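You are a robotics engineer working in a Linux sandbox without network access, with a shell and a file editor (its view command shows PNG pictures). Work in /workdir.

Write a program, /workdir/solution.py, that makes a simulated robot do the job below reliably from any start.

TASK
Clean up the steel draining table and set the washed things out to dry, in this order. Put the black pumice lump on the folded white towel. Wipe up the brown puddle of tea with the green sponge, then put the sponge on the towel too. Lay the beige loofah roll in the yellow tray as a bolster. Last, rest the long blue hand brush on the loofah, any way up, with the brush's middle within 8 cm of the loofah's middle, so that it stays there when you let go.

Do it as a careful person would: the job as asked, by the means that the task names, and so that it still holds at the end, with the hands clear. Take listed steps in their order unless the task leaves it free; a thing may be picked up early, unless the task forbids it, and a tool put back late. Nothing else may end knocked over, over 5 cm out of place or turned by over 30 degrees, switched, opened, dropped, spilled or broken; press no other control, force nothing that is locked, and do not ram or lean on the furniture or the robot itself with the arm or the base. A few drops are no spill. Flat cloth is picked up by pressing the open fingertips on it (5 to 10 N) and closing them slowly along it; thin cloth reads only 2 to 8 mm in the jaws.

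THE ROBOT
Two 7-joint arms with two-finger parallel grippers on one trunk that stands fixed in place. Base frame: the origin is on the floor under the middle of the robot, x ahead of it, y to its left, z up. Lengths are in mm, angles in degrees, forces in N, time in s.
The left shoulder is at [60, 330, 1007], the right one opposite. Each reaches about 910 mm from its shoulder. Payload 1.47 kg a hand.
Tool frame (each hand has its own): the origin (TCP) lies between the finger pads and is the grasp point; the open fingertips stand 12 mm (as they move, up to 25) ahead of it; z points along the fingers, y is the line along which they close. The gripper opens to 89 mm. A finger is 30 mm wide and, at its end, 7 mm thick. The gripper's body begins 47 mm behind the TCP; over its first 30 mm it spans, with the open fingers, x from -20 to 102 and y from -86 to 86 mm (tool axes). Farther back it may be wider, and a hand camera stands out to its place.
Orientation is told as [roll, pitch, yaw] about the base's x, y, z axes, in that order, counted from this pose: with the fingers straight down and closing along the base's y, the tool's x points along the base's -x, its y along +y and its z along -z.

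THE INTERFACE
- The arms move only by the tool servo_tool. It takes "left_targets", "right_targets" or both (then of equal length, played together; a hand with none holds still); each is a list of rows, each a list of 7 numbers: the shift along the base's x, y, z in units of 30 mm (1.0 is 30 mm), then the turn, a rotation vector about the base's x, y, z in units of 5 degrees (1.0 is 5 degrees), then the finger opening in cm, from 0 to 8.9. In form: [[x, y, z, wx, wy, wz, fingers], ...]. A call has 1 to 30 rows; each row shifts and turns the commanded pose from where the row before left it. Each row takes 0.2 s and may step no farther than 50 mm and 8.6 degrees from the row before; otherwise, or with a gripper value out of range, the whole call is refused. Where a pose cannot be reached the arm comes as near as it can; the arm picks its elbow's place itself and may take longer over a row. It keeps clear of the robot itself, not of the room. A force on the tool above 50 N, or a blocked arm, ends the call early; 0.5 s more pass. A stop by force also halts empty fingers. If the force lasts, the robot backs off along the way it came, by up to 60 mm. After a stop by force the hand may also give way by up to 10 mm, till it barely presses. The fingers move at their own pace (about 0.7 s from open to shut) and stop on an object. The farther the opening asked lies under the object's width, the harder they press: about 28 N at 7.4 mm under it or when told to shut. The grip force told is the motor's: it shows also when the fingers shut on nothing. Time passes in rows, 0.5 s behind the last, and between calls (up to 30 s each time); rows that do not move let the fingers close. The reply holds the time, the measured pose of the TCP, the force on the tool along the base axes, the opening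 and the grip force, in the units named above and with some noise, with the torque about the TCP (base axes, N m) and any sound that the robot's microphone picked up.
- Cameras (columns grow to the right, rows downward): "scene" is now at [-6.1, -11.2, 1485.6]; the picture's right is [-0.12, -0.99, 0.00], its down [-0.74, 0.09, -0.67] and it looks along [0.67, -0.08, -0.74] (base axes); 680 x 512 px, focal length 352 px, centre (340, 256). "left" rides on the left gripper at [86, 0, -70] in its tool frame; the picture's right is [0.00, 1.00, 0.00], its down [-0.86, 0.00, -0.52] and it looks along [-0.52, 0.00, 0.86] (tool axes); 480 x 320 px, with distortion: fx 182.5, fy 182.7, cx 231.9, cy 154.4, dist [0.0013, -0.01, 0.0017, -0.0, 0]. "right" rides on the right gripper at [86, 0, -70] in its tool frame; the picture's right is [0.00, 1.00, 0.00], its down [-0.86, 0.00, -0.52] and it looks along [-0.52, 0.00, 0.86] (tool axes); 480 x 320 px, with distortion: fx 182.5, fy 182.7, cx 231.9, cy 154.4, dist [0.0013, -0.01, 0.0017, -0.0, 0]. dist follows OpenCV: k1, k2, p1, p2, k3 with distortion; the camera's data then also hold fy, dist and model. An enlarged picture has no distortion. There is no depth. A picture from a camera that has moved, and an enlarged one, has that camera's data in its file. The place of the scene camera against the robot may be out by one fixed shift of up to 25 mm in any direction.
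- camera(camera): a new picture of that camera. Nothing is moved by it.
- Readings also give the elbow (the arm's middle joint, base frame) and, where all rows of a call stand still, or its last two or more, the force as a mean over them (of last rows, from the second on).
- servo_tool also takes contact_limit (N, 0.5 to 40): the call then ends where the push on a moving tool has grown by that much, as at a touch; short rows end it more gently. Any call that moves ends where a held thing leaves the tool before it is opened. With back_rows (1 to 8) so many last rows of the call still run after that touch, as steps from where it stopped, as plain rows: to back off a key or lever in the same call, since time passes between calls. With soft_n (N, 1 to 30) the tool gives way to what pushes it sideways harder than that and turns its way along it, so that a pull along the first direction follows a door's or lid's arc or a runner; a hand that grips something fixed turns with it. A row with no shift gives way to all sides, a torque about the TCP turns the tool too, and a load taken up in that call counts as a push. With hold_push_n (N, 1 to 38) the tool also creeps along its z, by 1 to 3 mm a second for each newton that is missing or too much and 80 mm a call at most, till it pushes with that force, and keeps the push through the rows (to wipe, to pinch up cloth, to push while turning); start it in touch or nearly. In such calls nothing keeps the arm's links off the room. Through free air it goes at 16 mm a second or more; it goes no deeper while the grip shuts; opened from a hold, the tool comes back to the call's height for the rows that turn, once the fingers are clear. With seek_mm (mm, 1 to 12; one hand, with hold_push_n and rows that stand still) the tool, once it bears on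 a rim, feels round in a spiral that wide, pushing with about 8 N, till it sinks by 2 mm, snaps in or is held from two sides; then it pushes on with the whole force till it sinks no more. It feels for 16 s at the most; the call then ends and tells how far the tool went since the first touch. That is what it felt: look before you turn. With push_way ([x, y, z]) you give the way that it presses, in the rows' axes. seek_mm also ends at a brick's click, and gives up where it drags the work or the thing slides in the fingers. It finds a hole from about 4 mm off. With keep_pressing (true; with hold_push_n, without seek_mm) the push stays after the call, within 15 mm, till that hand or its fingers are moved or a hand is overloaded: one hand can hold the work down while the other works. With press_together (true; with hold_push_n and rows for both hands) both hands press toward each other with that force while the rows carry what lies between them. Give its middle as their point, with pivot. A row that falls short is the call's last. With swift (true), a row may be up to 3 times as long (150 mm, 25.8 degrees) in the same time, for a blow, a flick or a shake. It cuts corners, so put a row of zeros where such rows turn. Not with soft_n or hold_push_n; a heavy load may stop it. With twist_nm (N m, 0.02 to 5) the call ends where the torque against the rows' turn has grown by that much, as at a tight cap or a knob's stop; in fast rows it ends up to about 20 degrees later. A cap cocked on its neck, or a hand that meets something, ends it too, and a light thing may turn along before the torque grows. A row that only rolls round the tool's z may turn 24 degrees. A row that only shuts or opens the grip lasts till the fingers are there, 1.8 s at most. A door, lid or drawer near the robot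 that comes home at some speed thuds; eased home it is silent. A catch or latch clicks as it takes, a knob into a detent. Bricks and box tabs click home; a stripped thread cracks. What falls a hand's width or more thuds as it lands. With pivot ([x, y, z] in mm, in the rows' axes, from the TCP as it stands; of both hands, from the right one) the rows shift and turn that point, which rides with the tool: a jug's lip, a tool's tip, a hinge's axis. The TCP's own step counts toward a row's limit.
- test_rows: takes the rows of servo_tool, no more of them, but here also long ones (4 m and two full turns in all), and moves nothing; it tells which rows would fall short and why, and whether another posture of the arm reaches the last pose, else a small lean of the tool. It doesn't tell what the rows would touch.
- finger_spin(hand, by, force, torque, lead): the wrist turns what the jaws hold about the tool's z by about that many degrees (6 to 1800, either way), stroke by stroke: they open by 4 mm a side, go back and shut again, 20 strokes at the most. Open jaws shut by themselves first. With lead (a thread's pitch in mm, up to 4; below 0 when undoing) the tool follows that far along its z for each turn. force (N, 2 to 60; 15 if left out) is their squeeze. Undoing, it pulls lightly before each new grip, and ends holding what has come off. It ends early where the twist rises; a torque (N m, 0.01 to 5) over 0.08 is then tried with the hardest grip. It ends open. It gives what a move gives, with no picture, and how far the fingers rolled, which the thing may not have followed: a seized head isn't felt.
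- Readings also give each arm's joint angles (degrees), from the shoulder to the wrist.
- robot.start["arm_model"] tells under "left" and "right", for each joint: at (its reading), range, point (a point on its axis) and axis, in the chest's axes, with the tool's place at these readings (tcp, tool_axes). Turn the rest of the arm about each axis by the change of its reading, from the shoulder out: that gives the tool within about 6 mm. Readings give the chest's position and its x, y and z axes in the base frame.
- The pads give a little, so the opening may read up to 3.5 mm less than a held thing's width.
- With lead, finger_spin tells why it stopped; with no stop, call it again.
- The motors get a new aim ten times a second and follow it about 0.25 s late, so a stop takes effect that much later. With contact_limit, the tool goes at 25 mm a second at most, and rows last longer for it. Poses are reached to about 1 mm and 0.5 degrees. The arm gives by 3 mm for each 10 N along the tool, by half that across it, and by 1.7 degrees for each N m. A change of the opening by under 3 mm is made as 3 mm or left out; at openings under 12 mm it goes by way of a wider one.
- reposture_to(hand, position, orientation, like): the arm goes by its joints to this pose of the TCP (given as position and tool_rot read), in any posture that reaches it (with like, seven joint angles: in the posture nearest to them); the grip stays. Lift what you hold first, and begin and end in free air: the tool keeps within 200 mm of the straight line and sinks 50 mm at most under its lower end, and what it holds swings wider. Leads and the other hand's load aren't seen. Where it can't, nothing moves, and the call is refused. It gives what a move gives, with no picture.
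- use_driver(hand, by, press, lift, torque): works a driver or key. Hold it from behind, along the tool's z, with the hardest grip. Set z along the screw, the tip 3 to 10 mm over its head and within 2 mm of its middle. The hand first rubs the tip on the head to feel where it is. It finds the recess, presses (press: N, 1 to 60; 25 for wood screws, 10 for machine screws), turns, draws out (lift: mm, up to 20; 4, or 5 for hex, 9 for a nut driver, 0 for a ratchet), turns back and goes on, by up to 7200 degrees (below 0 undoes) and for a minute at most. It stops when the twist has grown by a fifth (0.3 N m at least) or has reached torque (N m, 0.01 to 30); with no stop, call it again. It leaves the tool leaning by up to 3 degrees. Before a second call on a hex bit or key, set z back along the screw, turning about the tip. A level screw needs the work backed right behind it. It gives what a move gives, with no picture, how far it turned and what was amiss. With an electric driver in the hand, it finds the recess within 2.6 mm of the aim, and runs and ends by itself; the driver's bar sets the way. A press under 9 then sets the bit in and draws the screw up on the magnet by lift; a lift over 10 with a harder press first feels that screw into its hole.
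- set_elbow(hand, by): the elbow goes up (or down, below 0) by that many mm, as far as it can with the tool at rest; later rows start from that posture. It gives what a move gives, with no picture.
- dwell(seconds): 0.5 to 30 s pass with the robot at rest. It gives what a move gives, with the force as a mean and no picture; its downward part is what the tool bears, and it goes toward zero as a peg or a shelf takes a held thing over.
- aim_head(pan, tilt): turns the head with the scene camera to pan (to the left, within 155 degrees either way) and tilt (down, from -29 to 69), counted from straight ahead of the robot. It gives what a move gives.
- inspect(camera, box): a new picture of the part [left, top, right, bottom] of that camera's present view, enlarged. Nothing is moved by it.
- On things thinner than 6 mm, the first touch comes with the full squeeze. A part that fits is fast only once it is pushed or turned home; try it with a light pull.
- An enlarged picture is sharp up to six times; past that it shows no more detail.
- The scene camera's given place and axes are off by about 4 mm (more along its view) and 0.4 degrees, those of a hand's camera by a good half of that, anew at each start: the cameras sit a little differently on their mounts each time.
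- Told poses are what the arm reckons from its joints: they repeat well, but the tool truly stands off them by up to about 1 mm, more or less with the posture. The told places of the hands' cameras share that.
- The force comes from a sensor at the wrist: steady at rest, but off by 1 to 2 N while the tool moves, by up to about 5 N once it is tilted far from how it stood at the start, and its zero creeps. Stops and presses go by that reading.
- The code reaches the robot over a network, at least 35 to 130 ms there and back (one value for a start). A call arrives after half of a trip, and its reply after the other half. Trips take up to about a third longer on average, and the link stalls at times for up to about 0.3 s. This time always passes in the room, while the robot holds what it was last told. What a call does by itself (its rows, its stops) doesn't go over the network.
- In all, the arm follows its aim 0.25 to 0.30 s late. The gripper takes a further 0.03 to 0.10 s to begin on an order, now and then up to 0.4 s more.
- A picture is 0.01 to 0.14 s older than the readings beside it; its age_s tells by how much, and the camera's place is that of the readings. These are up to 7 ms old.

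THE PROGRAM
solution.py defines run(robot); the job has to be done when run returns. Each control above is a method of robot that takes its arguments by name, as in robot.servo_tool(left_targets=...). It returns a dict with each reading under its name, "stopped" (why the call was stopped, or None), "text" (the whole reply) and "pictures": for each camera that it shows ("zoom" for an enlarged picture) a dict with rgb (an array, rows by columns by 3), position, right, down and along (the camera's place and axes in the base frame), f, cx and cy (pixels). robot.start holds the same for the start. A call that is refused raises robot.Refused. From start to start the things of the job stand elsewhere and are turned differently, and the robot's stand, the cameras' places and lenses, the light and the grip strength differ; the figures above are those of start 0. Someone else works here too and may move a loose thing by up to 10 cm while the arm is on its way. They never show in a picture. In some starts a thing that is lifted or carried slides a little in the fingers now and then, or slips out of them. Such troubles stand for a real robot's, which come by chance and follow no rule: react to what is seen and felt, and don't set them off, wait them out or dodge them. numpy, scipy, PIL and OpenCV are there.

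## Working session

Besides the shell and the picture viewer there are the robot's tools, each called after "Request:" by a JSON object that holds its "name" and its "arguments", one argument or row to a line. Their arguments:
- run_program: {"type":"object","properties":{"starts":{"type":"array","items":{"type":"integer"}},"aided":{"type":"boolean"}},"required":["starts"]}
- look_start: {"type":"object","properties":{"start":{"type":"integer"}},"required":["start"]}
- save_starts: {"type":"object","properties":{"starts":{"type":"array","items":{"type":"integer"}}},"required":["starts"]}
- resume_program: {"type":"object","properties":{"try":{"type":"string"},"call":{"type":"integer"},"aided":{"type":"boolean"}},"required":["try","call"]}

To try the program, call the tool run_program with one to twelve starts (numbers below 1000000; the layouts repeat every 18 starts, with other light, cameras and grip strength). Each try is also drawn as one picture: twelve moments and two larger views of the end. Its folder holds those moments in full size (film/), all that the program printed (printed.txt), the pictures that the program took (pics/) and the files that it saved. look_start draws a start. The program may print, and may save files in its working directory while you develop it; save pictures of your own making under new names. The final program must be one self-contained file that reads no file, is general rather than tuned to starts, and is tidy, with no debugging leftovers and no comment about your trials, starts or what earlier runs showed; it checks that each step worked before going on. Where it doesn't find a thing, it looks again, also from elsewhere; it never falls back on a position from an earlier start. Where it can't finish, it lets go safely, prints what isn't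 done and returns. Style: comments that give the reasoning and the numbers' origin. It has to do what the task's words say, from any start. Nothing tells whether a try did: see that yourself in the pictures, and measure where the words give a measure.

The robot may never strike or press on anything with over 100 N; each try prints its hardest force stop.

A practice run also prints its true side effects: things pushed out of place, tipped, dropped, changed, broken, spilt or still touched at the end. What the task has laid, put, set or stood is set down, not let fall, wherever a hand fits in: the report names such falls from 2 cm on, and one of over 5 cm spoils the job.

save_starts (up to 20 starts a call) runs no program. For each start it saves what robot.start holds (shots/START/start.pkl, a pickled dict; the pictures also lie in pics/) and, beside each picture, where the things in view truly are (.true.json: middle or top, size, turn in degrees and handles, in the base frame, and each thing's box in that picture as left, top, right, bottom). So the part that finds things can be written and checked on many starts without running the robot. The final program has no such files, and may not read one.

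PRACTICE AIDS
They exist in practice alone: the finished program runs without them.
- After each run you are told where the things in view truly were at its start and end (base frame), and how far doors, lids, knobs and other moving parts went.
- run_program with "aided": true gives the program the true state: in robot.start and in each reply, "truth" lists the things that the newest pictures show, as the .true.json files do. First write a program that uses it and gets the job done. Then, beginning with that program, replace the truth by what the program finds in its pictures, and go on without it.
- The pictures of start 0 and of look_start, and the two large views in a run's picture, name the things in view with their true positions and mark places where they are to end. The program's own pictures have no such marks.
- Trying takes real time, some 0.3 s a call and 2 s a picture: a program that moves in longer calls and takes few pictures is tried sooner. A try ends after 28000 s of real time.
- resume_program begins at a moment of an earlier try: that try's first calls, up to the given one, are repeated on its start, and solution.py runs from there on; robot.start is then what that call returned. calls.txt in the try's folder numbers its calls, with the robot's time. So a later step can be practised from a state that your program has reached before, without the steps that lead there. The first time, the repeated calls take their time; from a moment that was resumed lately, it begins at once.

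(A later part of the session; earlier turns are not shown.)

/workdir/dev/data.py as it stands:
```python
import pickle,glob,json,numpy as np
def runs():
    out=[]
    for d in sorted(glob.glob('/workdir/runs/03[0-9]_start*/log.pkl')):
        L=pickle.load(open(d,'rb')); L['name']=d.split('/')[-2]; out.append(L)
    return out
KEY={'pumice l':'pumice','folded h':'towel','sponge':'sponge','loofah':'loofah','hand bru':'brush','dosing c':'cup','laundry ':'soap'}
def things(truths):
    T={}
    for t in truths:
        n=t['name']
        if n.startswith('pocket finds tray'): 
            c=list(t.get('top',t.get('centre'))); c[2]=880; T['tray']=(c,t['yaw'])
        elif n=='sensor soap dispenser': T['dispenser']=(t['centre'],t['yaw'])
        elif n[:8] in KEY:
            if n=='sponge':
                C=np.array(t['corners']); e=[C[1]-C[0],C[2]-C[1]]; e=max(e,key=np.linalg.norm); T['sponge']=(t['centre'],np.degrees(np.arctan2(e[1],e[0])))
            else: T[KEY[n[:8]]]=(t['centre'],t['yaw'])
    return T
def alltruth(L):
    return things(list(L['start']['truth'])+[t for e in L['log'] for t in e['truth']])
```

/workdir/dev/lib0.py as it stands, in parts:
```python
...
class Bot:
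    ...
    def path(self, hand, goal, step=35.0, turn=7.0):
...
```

View /workdir/v/a.png

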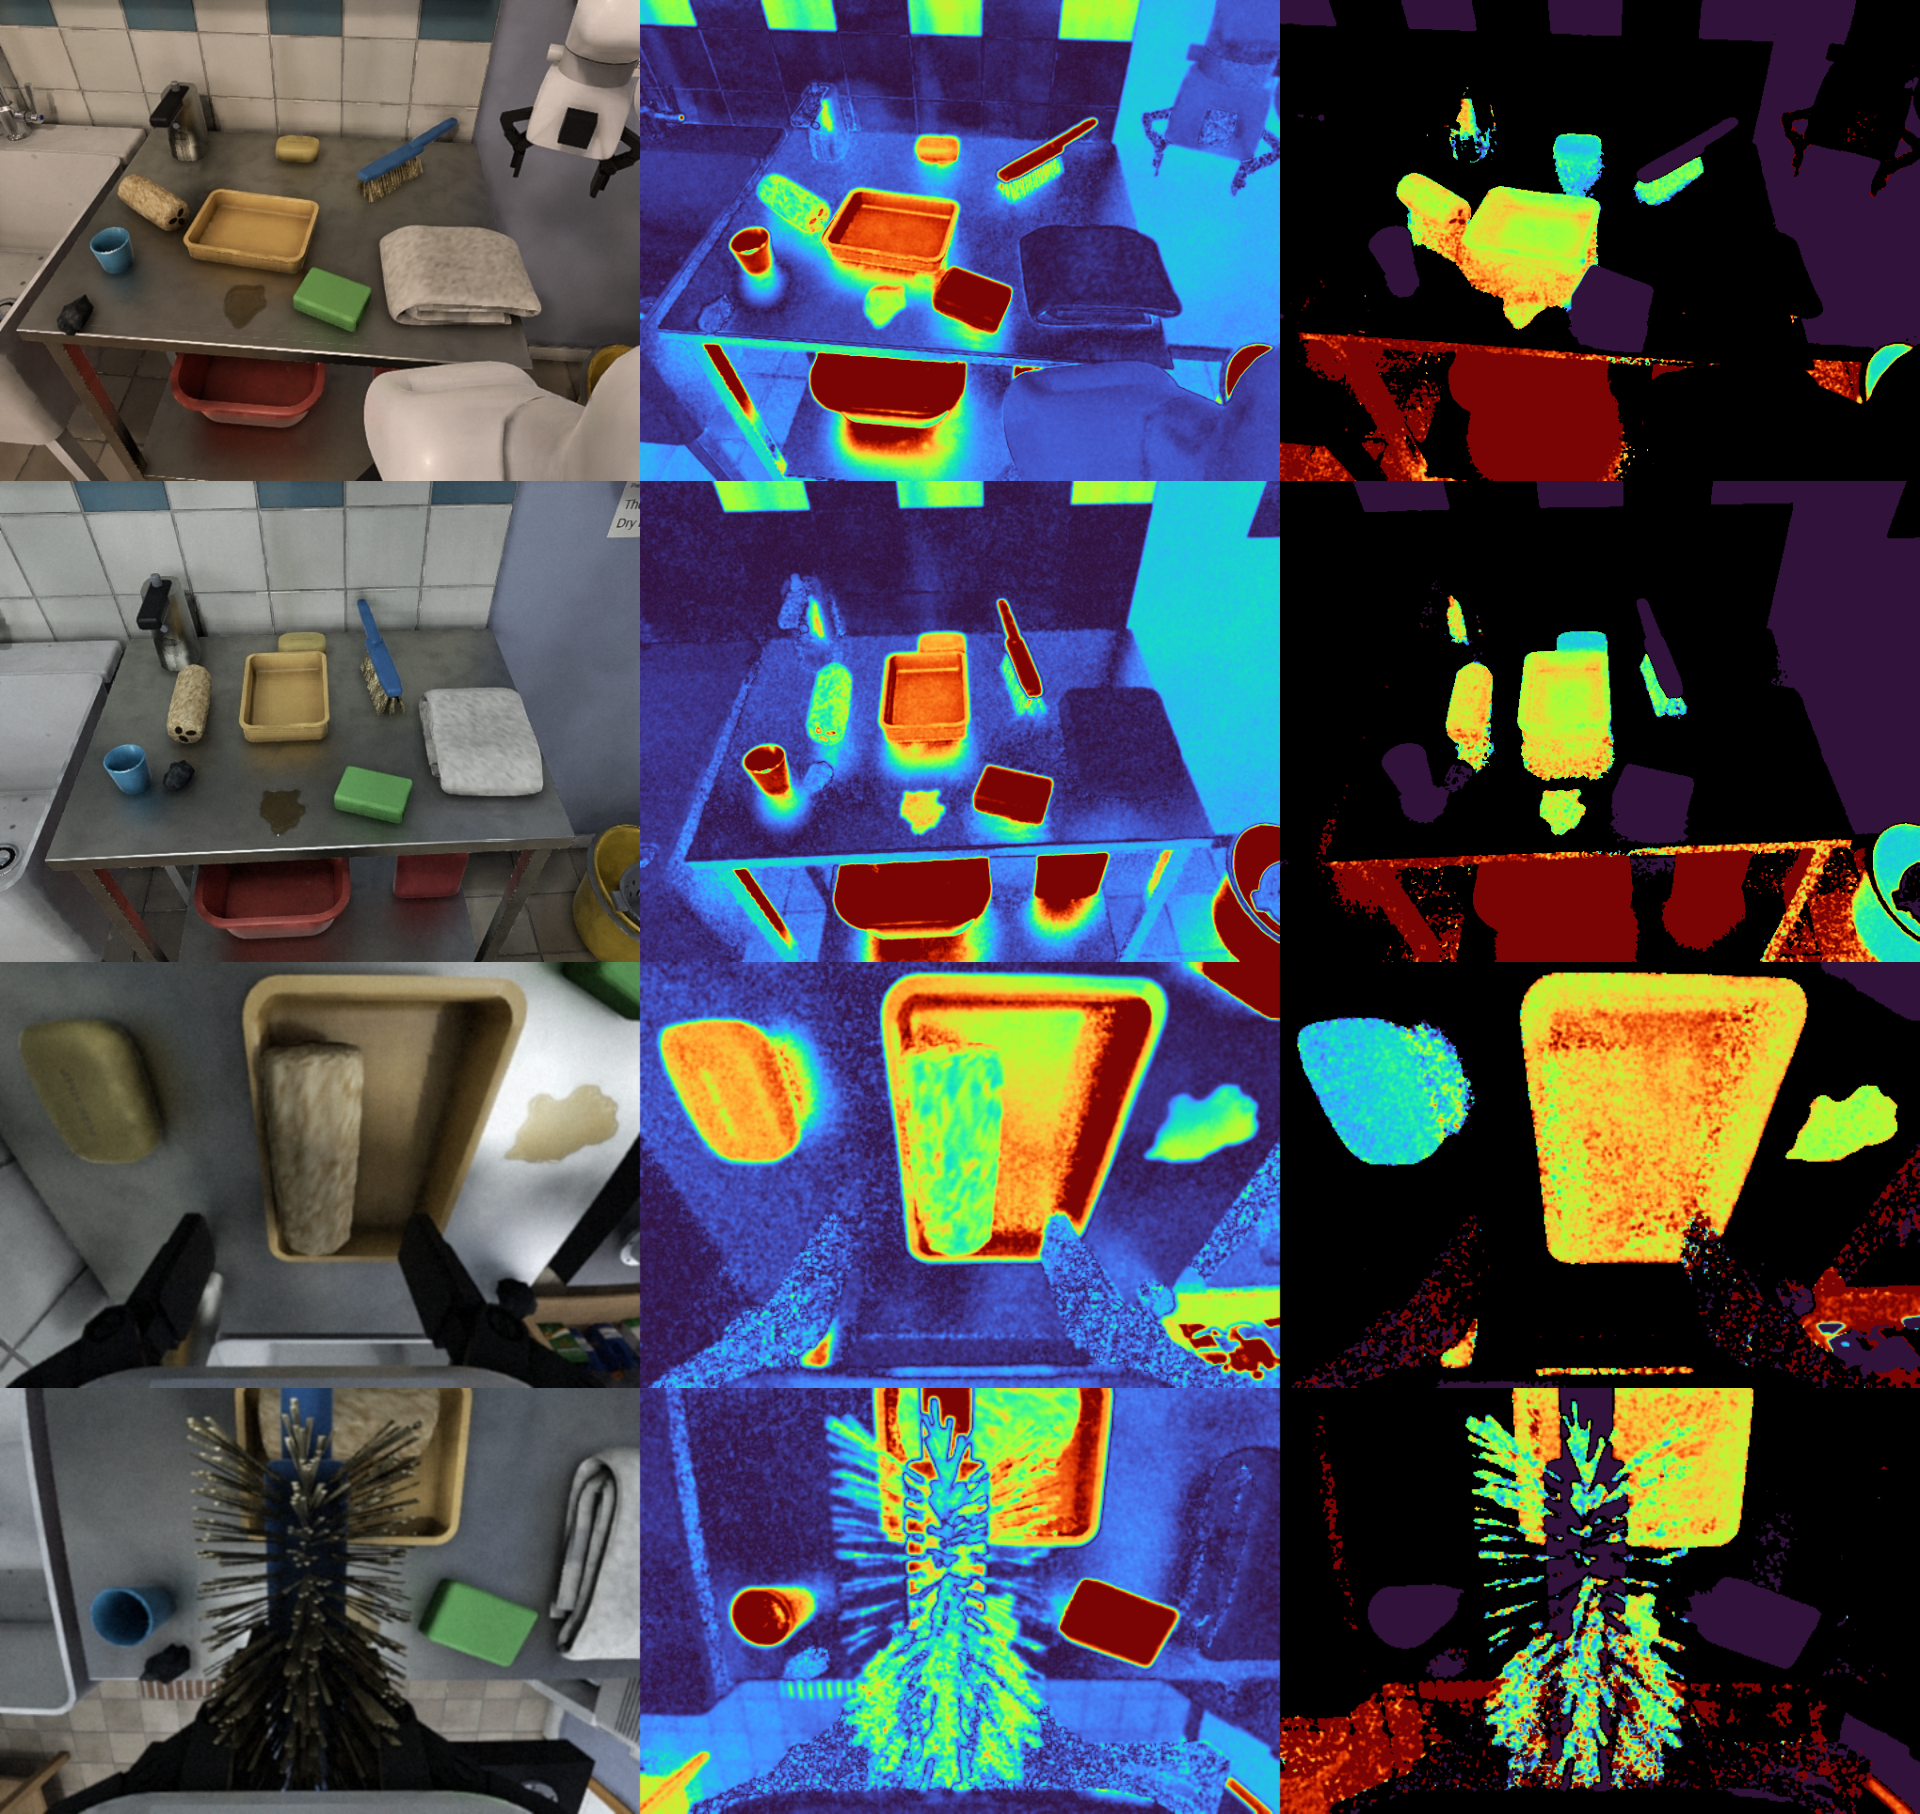

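```bash
cd /workdir && cat > src/a_geometry.py <<'E'
"""Clear the steel draining table and set the washed things out to dry.

The pumice goes on the towel, the sponge wipes up the tea and follows it, the loofah goes into the
tray and the brush on to the loofah.

Seeing: each thing is a few rounded boxes of one colour, whose outline is fitted to the pictures of
the head and the hands. Moving: the same boxes are the obstacles among which grips and paths are
chosen. Every grip and every set-down is preceded by a fresh look and followed by a check.

Lengths are in mm, angles in degrees, forces in N. A pose is a 4 x 4 matrix in the base frame.
"""
from collections import namedtuple
from itertools import product

import cv2
import numpy as np
from scipy.spatial.transform import Rotation

# ---------------------------------------------------------------------------------------------------
# Geometry
# ---------------------------------------------------------------------------------------------------

UP = np.array([0.0, 0.0, 1.0])


def wrap(angle, period=360.0):
    return (angle + period / 2) % period - period / 2


def frame(position=(0, 0, 0), yaw=0.0, pitch=0.0, roll=0.0):
    pose = np.eye(4)
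    pose[:3, :3] = Rotation.from_euler("xyz", [roll, pitch, yaw], degrees=True).as_matrix()
    pose[:3, 3] = position
    return pose


def shifted(pose, by):
    pose = pose.copy()
    pose[:3, 3] += by
    return pose


def inverse(pose):
    return np.linalg.inv(pose)


def carried(pose, points):
    """Points of a pose's own frame in the base frame; a stack of poses gives a stack of results."""
    return np.asarray(points) @ np.swapaxes(pose[..., :3, :3], -1, -2) + pose[..., None, :3, 3]


def local(pose, point):
    return (point - pose[:3, 3]) @ pose[:3, :3]


def bearing(vector):
    return np.degrees(np.arctan2(vector[1], vector[0]))


def apart(a, b):
    """The distance and the angle between two poses."""
    cosine = (np.trace(a[:3, :3].T @ b[:3, :3]) - 1) / 2
    return np.linalg.norm(a[:3, 3] - b[:3, 3]), np.degrees(np.arccos(np.clip(cosine, -1, 1)))


# Directions spread evenly over a sphere (Fibonacci lattice).
_K = np.arange(160) + 0.5
_Z = 1 - _K / 80
DIRECTIONS = np.c_[np.sqrt(1 - _Z ** 2) * np.cos(2.39996 * _K), np.sqrt(1 - _Z ** 2) * np.sin(2.39996 * _K), _Z]


class Box:
    """A box given by its three ranges. Its corners are rounded by one radius or by one for each axis."""

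    def __init__(self, x, y, z, corner=0.0):
        low, high = np.sort(np.array([x, y, z], float)).T
        self.middle, self.half = (low + high) / 2, (high - low) / 2
        radii = np.minimum(corner, self.half)
        self.radius = radii.min()
        bulge = DIRECTIONS * (radii > 0)
        bulge /= np.maximum(np.linalg.norm(bulge, axis=1, keepdims=True), 1e-9)
        self.skin = np.unique(self.middle + np.sign(DIRECTIONS) * (self.half - radii) + radii * bulge, axis=0)

    def balls(self):
        """Rows of x, y, z and radius: balls that fill the box, near enough for a 4 mm wall not to pass."""
        core = self.half - self.radius
        axes = [np.linspace(-c, c, int(np.ceil(2 * c / (8 + 1.2 * self.radius))) + 1) for c in core]
        points = self.middle + np.array(list(product(*axes)))
        return np.c_[points, np.full(len(points), self.radius)]

    def distance(self, points):
        beyond = np.abs(points - self.middle) - (self.half - self.radius)
        return np.linalg.norm(np.maximum(beyond, 0), axis=-1) + np.minimum(beyond.max(-1), 0) - self.radius


def span(size):
    return -size / 2, size / 2


E
cat > src/b_models.py <<'E'
# ---------------------------------------------------------------------------------------------------
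# The things, the furniture and the robot. Sizes are measured; each frame lies in its thing's middle.
# ---------------------------------------------------------------------------------------------------

TOP = 860.0                      # height of the table top
TABLE = np.array([560.0, 760.0])  # its depth and width; its frame has x towards the wall and z = 0 on it

# Ranges of hue (0 yellow, 90 red, -40 green, -135 blue), saturation and brightness, as View measures
# them. The lower limits of brightness keep out the dim mirror images in the steel.
Colour = namedtuple("Colour", "hue saturation brightness")
ANY_HUE = (-360, 360)
GREEN = Colour((-65, -20), (0.38, 2), (0.5, 9))
BLUE = Colour((-155, -124), (0.33, 2), (0.2, 9))
CYAN = Colour((-124, -95), (0.33, 2), (0.05, 9))
YELLOW = Colour((17, 40), (0.32, 2), (0.3, 9))
LEMON = Colour((0, 17), (0.3, 2), (0.5, 9))
BEIGE = Colour((14, 40), (0.15, 0.36), (0.8, 9))
BROWN = Colour((10, 40), (0.17, 0.7), (0.3, 9))
BLACK = Colour(ANY_HUE, (-1, 0.3), (0.001, 0.66))
WHITE = Colour(ANY_HUE, (-1, 0.12), (1.45, 9))

# painted: the boxes that show the colour. solid: those to keep clear of.
# stances: the ways it can lie, as (roll about its long axis, height of its middle).
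# period: the turn about the vertical after which it looks the same.
Shape = namedtuple("Shape", "colour painted solid stances period")


def plain(colour, box, period=180, other_stances=()):
    return Shape(colour, [box], [box], [(0, box.half[2]), *other_stances], period)


# The brush has its head towards +x and its bristles towards -z.
BRUSH_BLOCK = Box((-20, 142), span(36), (8, 24), (8, 8, 4))
BRUSH_HANDLE = Box((-142, 8), span(22), (17, 37), 8)
BRISTLES = Box((-16, 140), span(44), (-39, 8), 6)
TRAY_WALLS = [Box((s * 96, s * 100), span(140), span(40)) for s in (1, -1)] + \
             [Box(span(200), (s * 66, s * 70), span(40)) for s in (1, -1)]
SPOUT = Box((-80, 40), span(38), (58, 78), 6)

# In the order in which they are looked for: a thing found explains pixels that would mislead later.
SHAPES = {
    "sponge": plain(GREEN, Box(span(100), span(66), span(32), 3), other_stances=[(90, 33)]),
    "cup": Shape(CYAN, [Box(span(60), span(60), (5, 27.5), (30, 30, 0)),
                        Box(span(48), span(48), span(55), (24, 24, 0))],
                 [Box(span(60), span(60), span(55), 10)], [(0, 27.5)], 30),
    "brush": Shape(BLUE, [BRUSH_BLOCK, BRUSH_HANDLE], [BRUSH_BLOCK, BRUSH_HANDLE, BRISTLES],
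                   [(0, 39), (180, 30), (90, 18), (-90, 18)], 360),
    "tray": Shape(YELLOW, [Box(span(200), span(140), span(40), (14, 14, 0))],
                  TRAY_WALLS + [Box(span(200), span(140), (-20, -16))], [(0, 20)], 180),
    "soap": plain(LEMON, Box(span(95), span(59), span(36), 14)),
    "dispenser": Shape(BLACK, [SPOUT], [SPOUT, Box((-25, 82), span(78), span(156), 15),
                                        Box((12, 38), span(26), (78, 100), 8)], [(0, 78)], 180),
    "towel": Shape(WHITE, [Box(span(238), span(176), (-27, 28), (25, 15, 25))],
                   [Box(span(238), span(176), (-27, 32), 15)], [(0, 27)], 180),
    "loofah": Shape(BEIGE, [Box(span(151), span(60), span(60), (8, 30, 30))],
                    [Box(span(151), span(61), span(61), 22)], [(0, 30.5)], 180),
    "pumice": plain(BLACK, Box(span(48), span(38), span(28), (22, 18, 12))),
}

# What stands round the table, in the table's frame.
ROOM = [
    Box(span(TABLE[0]), span(TABLE[1]), (-100, 0)),    # the top itself
    Box((285, 400), span(3000), (-900, 1500)),         # the wall behind it
    Box((120, 290), (-330, 1200), (425, 900)),         # the shelf on that wall
    Box((-300, 290), (385, 1100), (-300, 45)),         # the sink
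    Box((0, 290), (560, 760), (0, 420)),               # its tap
    Box((-1000, 290), (-1000, -640), (-900, 1500)),    # the drying rack and the wall on the right
]

HANDS = ("left", "right")
SHOULDER = {"left": np.array([60.0, 330.0, 1007.0]), "right": np.array([60.0, -330.0, 1007.0])}
FLIP = frame(pitch=180)          # the tool's axes at the orientation [0, 0, 0]
OPEN = 89.0


def fingertip(opening):
    """How far the tips stand ahead of the TCP: they swing forward as they close."""
    return np.interp(opening, [40, 60, 70, OPEN], [24, 21, 18, 12])


def hand_boxes(opening):
    """The hand in the tool frame: both fingers (three boxes each), then the body, camera and flange."""
    inner, tip = opening / 2, fingertip(opening)
    boxes = []
    for s in (1, -1):
        boxes += [Box(span(30), (s * inner, s * (inner + 7)), (tip - 22, tip), 3),
                  Box(span(30), (s * inner, s * (inner + 15)), (tip - 55, tip - 20), 6),
                  Box(span(26), (s * 25, s * (inner + 42)), (-90, tip - 55), 12)]
    return boxes + [Box(span(44), span(104), (-110, -47), 15), Box((-52, 42), span(104), (-150, -80), 25),
                    Box((70, 106), span(36), (-98, -58), 10), Box((35, 85), span(20), (-145, -90), 10),
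                    Box(span(100), span(100), (-300, -140), 50)]


E
cat > src/c_vision.py <<'E'
# ---------------------------------------------------------------------------------------------------
# Seeing
# ---------------------------------------------------------------------------------------------------

def band(value, limits, soft):
    """+1 well inside the limits, 0 on them, -1 well outside."""
    return np.clip(np.minimum(value - limits[0], limits[1] - value) / soft, -1, 1)


class View:
    """One picture, free of distortion and colour cast, with what the robot hides in it marked."""

    def __init__(self, picture, in_the_way, shift=(0, 0, 0)):
        rgb, f = picture["rgb"], picture["f"]
        self.lens = np.array([[f, 0, picture["cx"] - 0.5], [0, picture.get("fy", f), picture["cy"] - 0.5], [0, 0, 1]])
        if "dist" in picture:
            rgb = cv2.undistort(rgb, self.lens, np.asarray(picture["dist"], float))
        self.rgb = rgb
        self.axes = np.array([picture["right"], picture["down"], picture["along"]], float)
        self.position = np.asarray(picture["position"], float) + shift
        self.size = np.array(rgb.shape[1::-1])
        self.clear = (self.mask(in_the_way, grow=2) == 0) & rgb.any(2)

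        # Ratios of the channels do not depend on the shading. The steel, the tiles and the sink are grey
        # and fill most of any view, so the commonest ratio is the colour cast. The 8 tames dark noise.
        log = np.log(cv2.GaussianBlur(rgb.astype(np.float32), (0, 0), 0.7) + 8)
        chroma = log[..., [0, 2]] - log[..., [1]]
        sample = chroma[self.clear & (log[..., 1] > np.log(60)) & (log.max(2) < np.log(245))][::5]
        cast = np.zeros(2, np.float32)
        for radius in (0.25, 0.15, 0.1, 0.05, 0.05):
            near = sample[np.linalg.norm(sample - cast, axis=1) < radius]
            cast = np.median(near, 0) if len(near) else cast
        self.chroma, self.light = chroma - cast, log[..., 1]
        self.saturation = np.linalg.norm(self.chroma, axis=2)
        self.hue = np.degrees(np.arctan2(self.chroma[..., 0], -self.chroma[..., 1]))

    def set_table(self, table):
        """Mark the table top and measure brightness against its bare steel (the part without glare)."""
        self.on_table = self.mask([carried(table, ROOM[0].skin * (1, 1, 0))]) > 0
        steel = self.light[self.on_table & self.clear & (self.saturation < 0.1)]
        self.brightness = self.light - np.percentile(steel if len(steel) > 200 else self.light, 25)
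        self.matches = {}

    def project(self, points):
        seen = (np.asarray(points) - self.position) @ self.axes.T
        seen[..., 2] = np.maximum(seen[..., 2], 5)
        return (seen / seen[..., 2:] @ self.lens.T)[..., :2]

    def unproject(self, pixels, height):
        """Where the lines of sight through these pixels reach a height."""
        rays = np.c_[pixels, np.ones(len(pixels))] @ np.linalg.inv(self.lens).T @ self.axes
        return self.position + rays * (height - self.position[2]) / np.minimum(rays[:, 2:], -1e-3)

    def scale(self, point):
        """Millimetres for each pixel at a point."""
        return max((point - self.position) @ self.axes[2], 50) / self.lens[0, 0]

    def outlines(self, solids):
        solids = [points for points in solids if ((points - self.position) @ self.axes[2]).max() > 20]
        return [cv2.convexHull(np.clip(self.project(points), -3000, 3000).astype(np.float32))[:, 0]
                for points in solids]

    def mask(self, solids, grow=0):
        mask = fill(self.outlines(solids), np.zeros(2, int), self.size)
        return cv2.dilate(mask, np.ones((2 * grow + 1,) * 2, np.uint8))

    def match(self, colour):
        """From +1 where a pixel has the colour to -1 where it has not."""
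        if colour not in self.matches:
            self.matches[colour] = np.minimum.reduce([
                band(self.hue, colour.hue, 4), band(self.saturation, colour.saturation, 0.06),
                band(self.brightness, np.log(colour.brightness), 0.2)]).astype(np.float32)
        return self.matches[colour]


def fill(outlines, low, high):
    """The pixels from low to high that lie within any of the outlines (drawn to a sixteenth of a pixel)."""
    mask = np.zeros((high - low)[::-1], np.uint8)
    for outline in outlines:
        cv2.fillConvexPoly(mask, np.round((outline - low) * 16).astype(np.int32), 1, shift=4)
    return mask


def skins(boxes, pose):
    return [carried(pose, box.skin) for box in boxes]


def find_table(view):
    """The rectangle of the table's size, round the sponge or tray, that has the most contrast on its sides."""
    cell = 6.0
    steps = np.arange(-200, 1400, cell), np.arange(-1000, 1000, cell)
    grid = np.stack([*np.meshgrid(*steps, indexing="ij"), np.full((len(steps[0]), len(steps[1])), TOP)], -1)
    vivid = (view.saturation > 0.35) & ((np.abs(view.hue + 40) < 20) | (np.abs(view.hue - 25) < 8))
    layers = np.dstack([view.light, 3 * view.chroma, vivid]).astype(np.float32)
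    layers[~view.clear] = np.nan
    depth, width = np.round(TABLE / cell).astype(int)

    def best_at(yaw):
        points = carried(frame(yaw=yaw), grid)
        plan = cv2.remap(layers, view.project(points).astype(np.float32), None, cv2.INTER_LINEAR,
                         borderValue=(np.nan,) * 4)
        score = 0
        for axis, length, reach in ((0, width, depth // 2), (1, depth, width // 2)):
            change = np.roll(plan[..., :3], -1, axis) - np.roll(plan[..., :3], 1, axis)
            # Hidden parts count as a middling edge; the camera's unknown shift may scale the plan by 4 %.
            edge = np.nan_to_num(np.minimum(np.linalg.norm(change, axis=2), 0.3), nan=0.1)
            edge = cv2.blur(edge, (length, 1) if axis == 0 else (1, length))
            edge = cv2.dilate(edge, np.ones((5, 1) if axis == 0 else (1, 5), np.uint8))
            score = score + np.roll(edge, reach, axis) + np.roll(edge, -reach, axis)
        things = cv2.blur(np.nan_to_num(plan[..., 3]), (width, depth))
        score = (score + np.minimum(things, 0.08) * 4) * (things > 0.01)
        best = np.unravel_index(np.argmax(cv2.GaussianBlur(score, (0, 0), 1.5)), score.shape)
        return score[best], yaw, points[best]

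    _, yaw, _ = max(map(best_at, range(-80, 81, 2)), key=lambda found: found[0])
    score, yaw, middle = max(map(best_at, yaw + np.arange(-2, 2.1, 0.5)), key=lambda found: found[0])
    return frame(middle, yaw), score


E
cat > dev/dv.py <<'E'
import sys; sys.path.insert(0,'/workdir'); sys.path.insert(0,'/workdir/dev')
import glob
exec(''.join(open(f).read() for f in sorted(glob.glob('/workdir/src/[abc]_*.py'))))
import data
def hpose(st,h):
    r,p,y=st[h+'_tool_rot']; return frame(st[h+'_position'],y,p,r)@FLIP
def robot_solids(st,own=None):
    out=[]
    for h in HANDS:
        T=hpose(st,h); boxes=hand_boxes(st[h+'_opening'])
        out+=skins(boxes[:7] if h==own else boxes,T)
        if h==own: continue
        e=np.array(st[h+'_elbow']); f=T[:3,3]-247*T[:3,2]; d=(e-f); d-=T[:3,2]*(d@T[:3,2]); w=f+76*d/np.linalg.norm(d)
        J=[SHOULDER[h]-200*UP,SHOULDER[h],e,w,f]
        for a,b,r in zip(J,J[1:],(75,95,80,60)): out.append(np.r_[a+r*DIRECTIONS,b+r*DIRECTIONS])
    return out
def mkview(name,pic,st,shift=(0,0,0)):
    return View(pic,robot_solids(st,name if name in HANDS else None),shift if name not in HANDS else (0,0,0))
def true_table(T):
    c=T['sponge'][0]; yaw=-45 if c[1]<-250 else 0
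    return frame((c[0],c[1],860),yaw)@frame((190,80,0))
def draw(v,solids,col,im=None):
    im=v.rgb.copy() if im is None else im
    for o in v.outlines(solids): cv2.polylines(im,[np.round(o*16).astype(np.int32)],True,col,1,cv2.LINE_AA,4)
    return im
def sheet(ims,cols,w,out='v/a.png'):
    ims=[cv2.resize(i,(w,int(w*i.shape[0]/i.shape[1])),interpolation=cv2.INTER_CUBIC) for i in ims]; H=max(i.shape[0] for i in ims)
    M=np.zeros((H*((len(ims)+cols-1)//cols),w*cols,3),np.uint8)
    for k,i in enumerate(ims): M[k//cols*H:k//cols*H+i.shape[0],k%cols*w:k%cols*w+w]=i
    cv2.imwrite('/workdir/'+out,M[...,::-1])
E
cat > dev/t1.py <<'E'
exec(open('/workdir/dev/dv.py').read())
import time
ims=[]
for L in data.runs():
    T=data.alltruth(L); W=true_table(T); out=[]
    for pic,st in ((L['start']['pictures']['scene'],L['start']),(L['log'][0]['pic'],L['log'][0]['state'])):
        v=mkview('scene',pic,st); t=time.time(); F,s=find_table(v)
        out.append((local(W,F[:3,3])[:2].round().tolist(),round(bearing(F[:3,0])-bearing(W[:3,0]),1),round(float(s),2),round(time.time()-t,1)))
        im=draw(v,[carried(F,ROOM[0].skin*(1,1,0))],(255,0,0)); im[~v.clear]//=2; ims.append(im)
    print(L['name'],*out)
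sheet(ims[-16:],4,500)
E
python dev/t1.py
```

```text
030_start18 ([4.0, 24.0], np.float64(0.5), 1.22, 1.0) ([10.0, 18.0], np.float64(0.0), 1.27, 1.0)
030_start19 ([10.0, 20.0], np.float64(0.0), 1.15, 1.0) ([17.0, 20.0], np.float64(-0.5), 1.35, 1.0)
030_start20 ([10.0, 18.0], np.float64(0.0), 1.11, 1.0) ([16.0, 18.0], np.float64(0.0), 1.31, 1.0)
030_start21 ([28.0, 10.0], np.float64(0.0), 1.14, 1.0) ([34.0, 16.0], np.float64(-0.5), 1.32, 1.0)
030_start22 ([14.0, 10.0], np.float64(0.0), 1.19, 1.0) ([14.0, 4.0], np.float64(0.0), 1.36, 1.0)
030_start28 ([113.0, 129.0], np.float64(89.5), 1.01, 1.0) ([108.0, 132.0], np.float64(91.0), 1.2, 1.0)
031_start23 ([4.0, 16.0], np.float64(0.0), 1.16, 1.0) ([10.0, 22.0], np.float64(0.0), 1.37, 1.0)
031_start24 ([16.0, 16.0], np.float64(0.5), 1.21, 1.0) ([16.0, 10.0], np.float64(-0.5), 1.37, 1.0)
031_start25 ([15.0, 1.0], np.float64(-0.5), 1.11, 1.0) ([20.0, 8.0], np.float64(0.0), 1.31, 1.0)
031_start26 ([4.0, 10.0], np.float64(-0.5), 1.11, 1.0) ([4.0, 16.0], np.float64(0.5), 1.32, 1.0)
031_start27 ([10.0, -2.0], np.float64(-1.0), 1.12, 1.0) ([10.0, -2.0], np.float64(-1.0), 1.26, 1.0)
031_start29 ([-272.0, 12.0], np.float64(0.0), 1.13, 1.0) ([4.0, 18.0], np.float64(0.5), 1.29, 1.0)
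031_start30 ([-1.0, 12.0], np.float64(1.0), 1.16, 1.0) ([4.0, 12.0], np.float64(0.5), 1.34, 1.0)
031_start31 ([-154.0, 353.0], np.float64(-2.5), 1.07, 1.0) ([22.0, 16.0], np.float64(0.0), 1.34, 1.0)
031_start46 ([-63.0, 264.0], np.float64(88.0), 1.01, 1.0) ([111.0, 130.0], np.float64(90.0), 1.19, 1.0)
```

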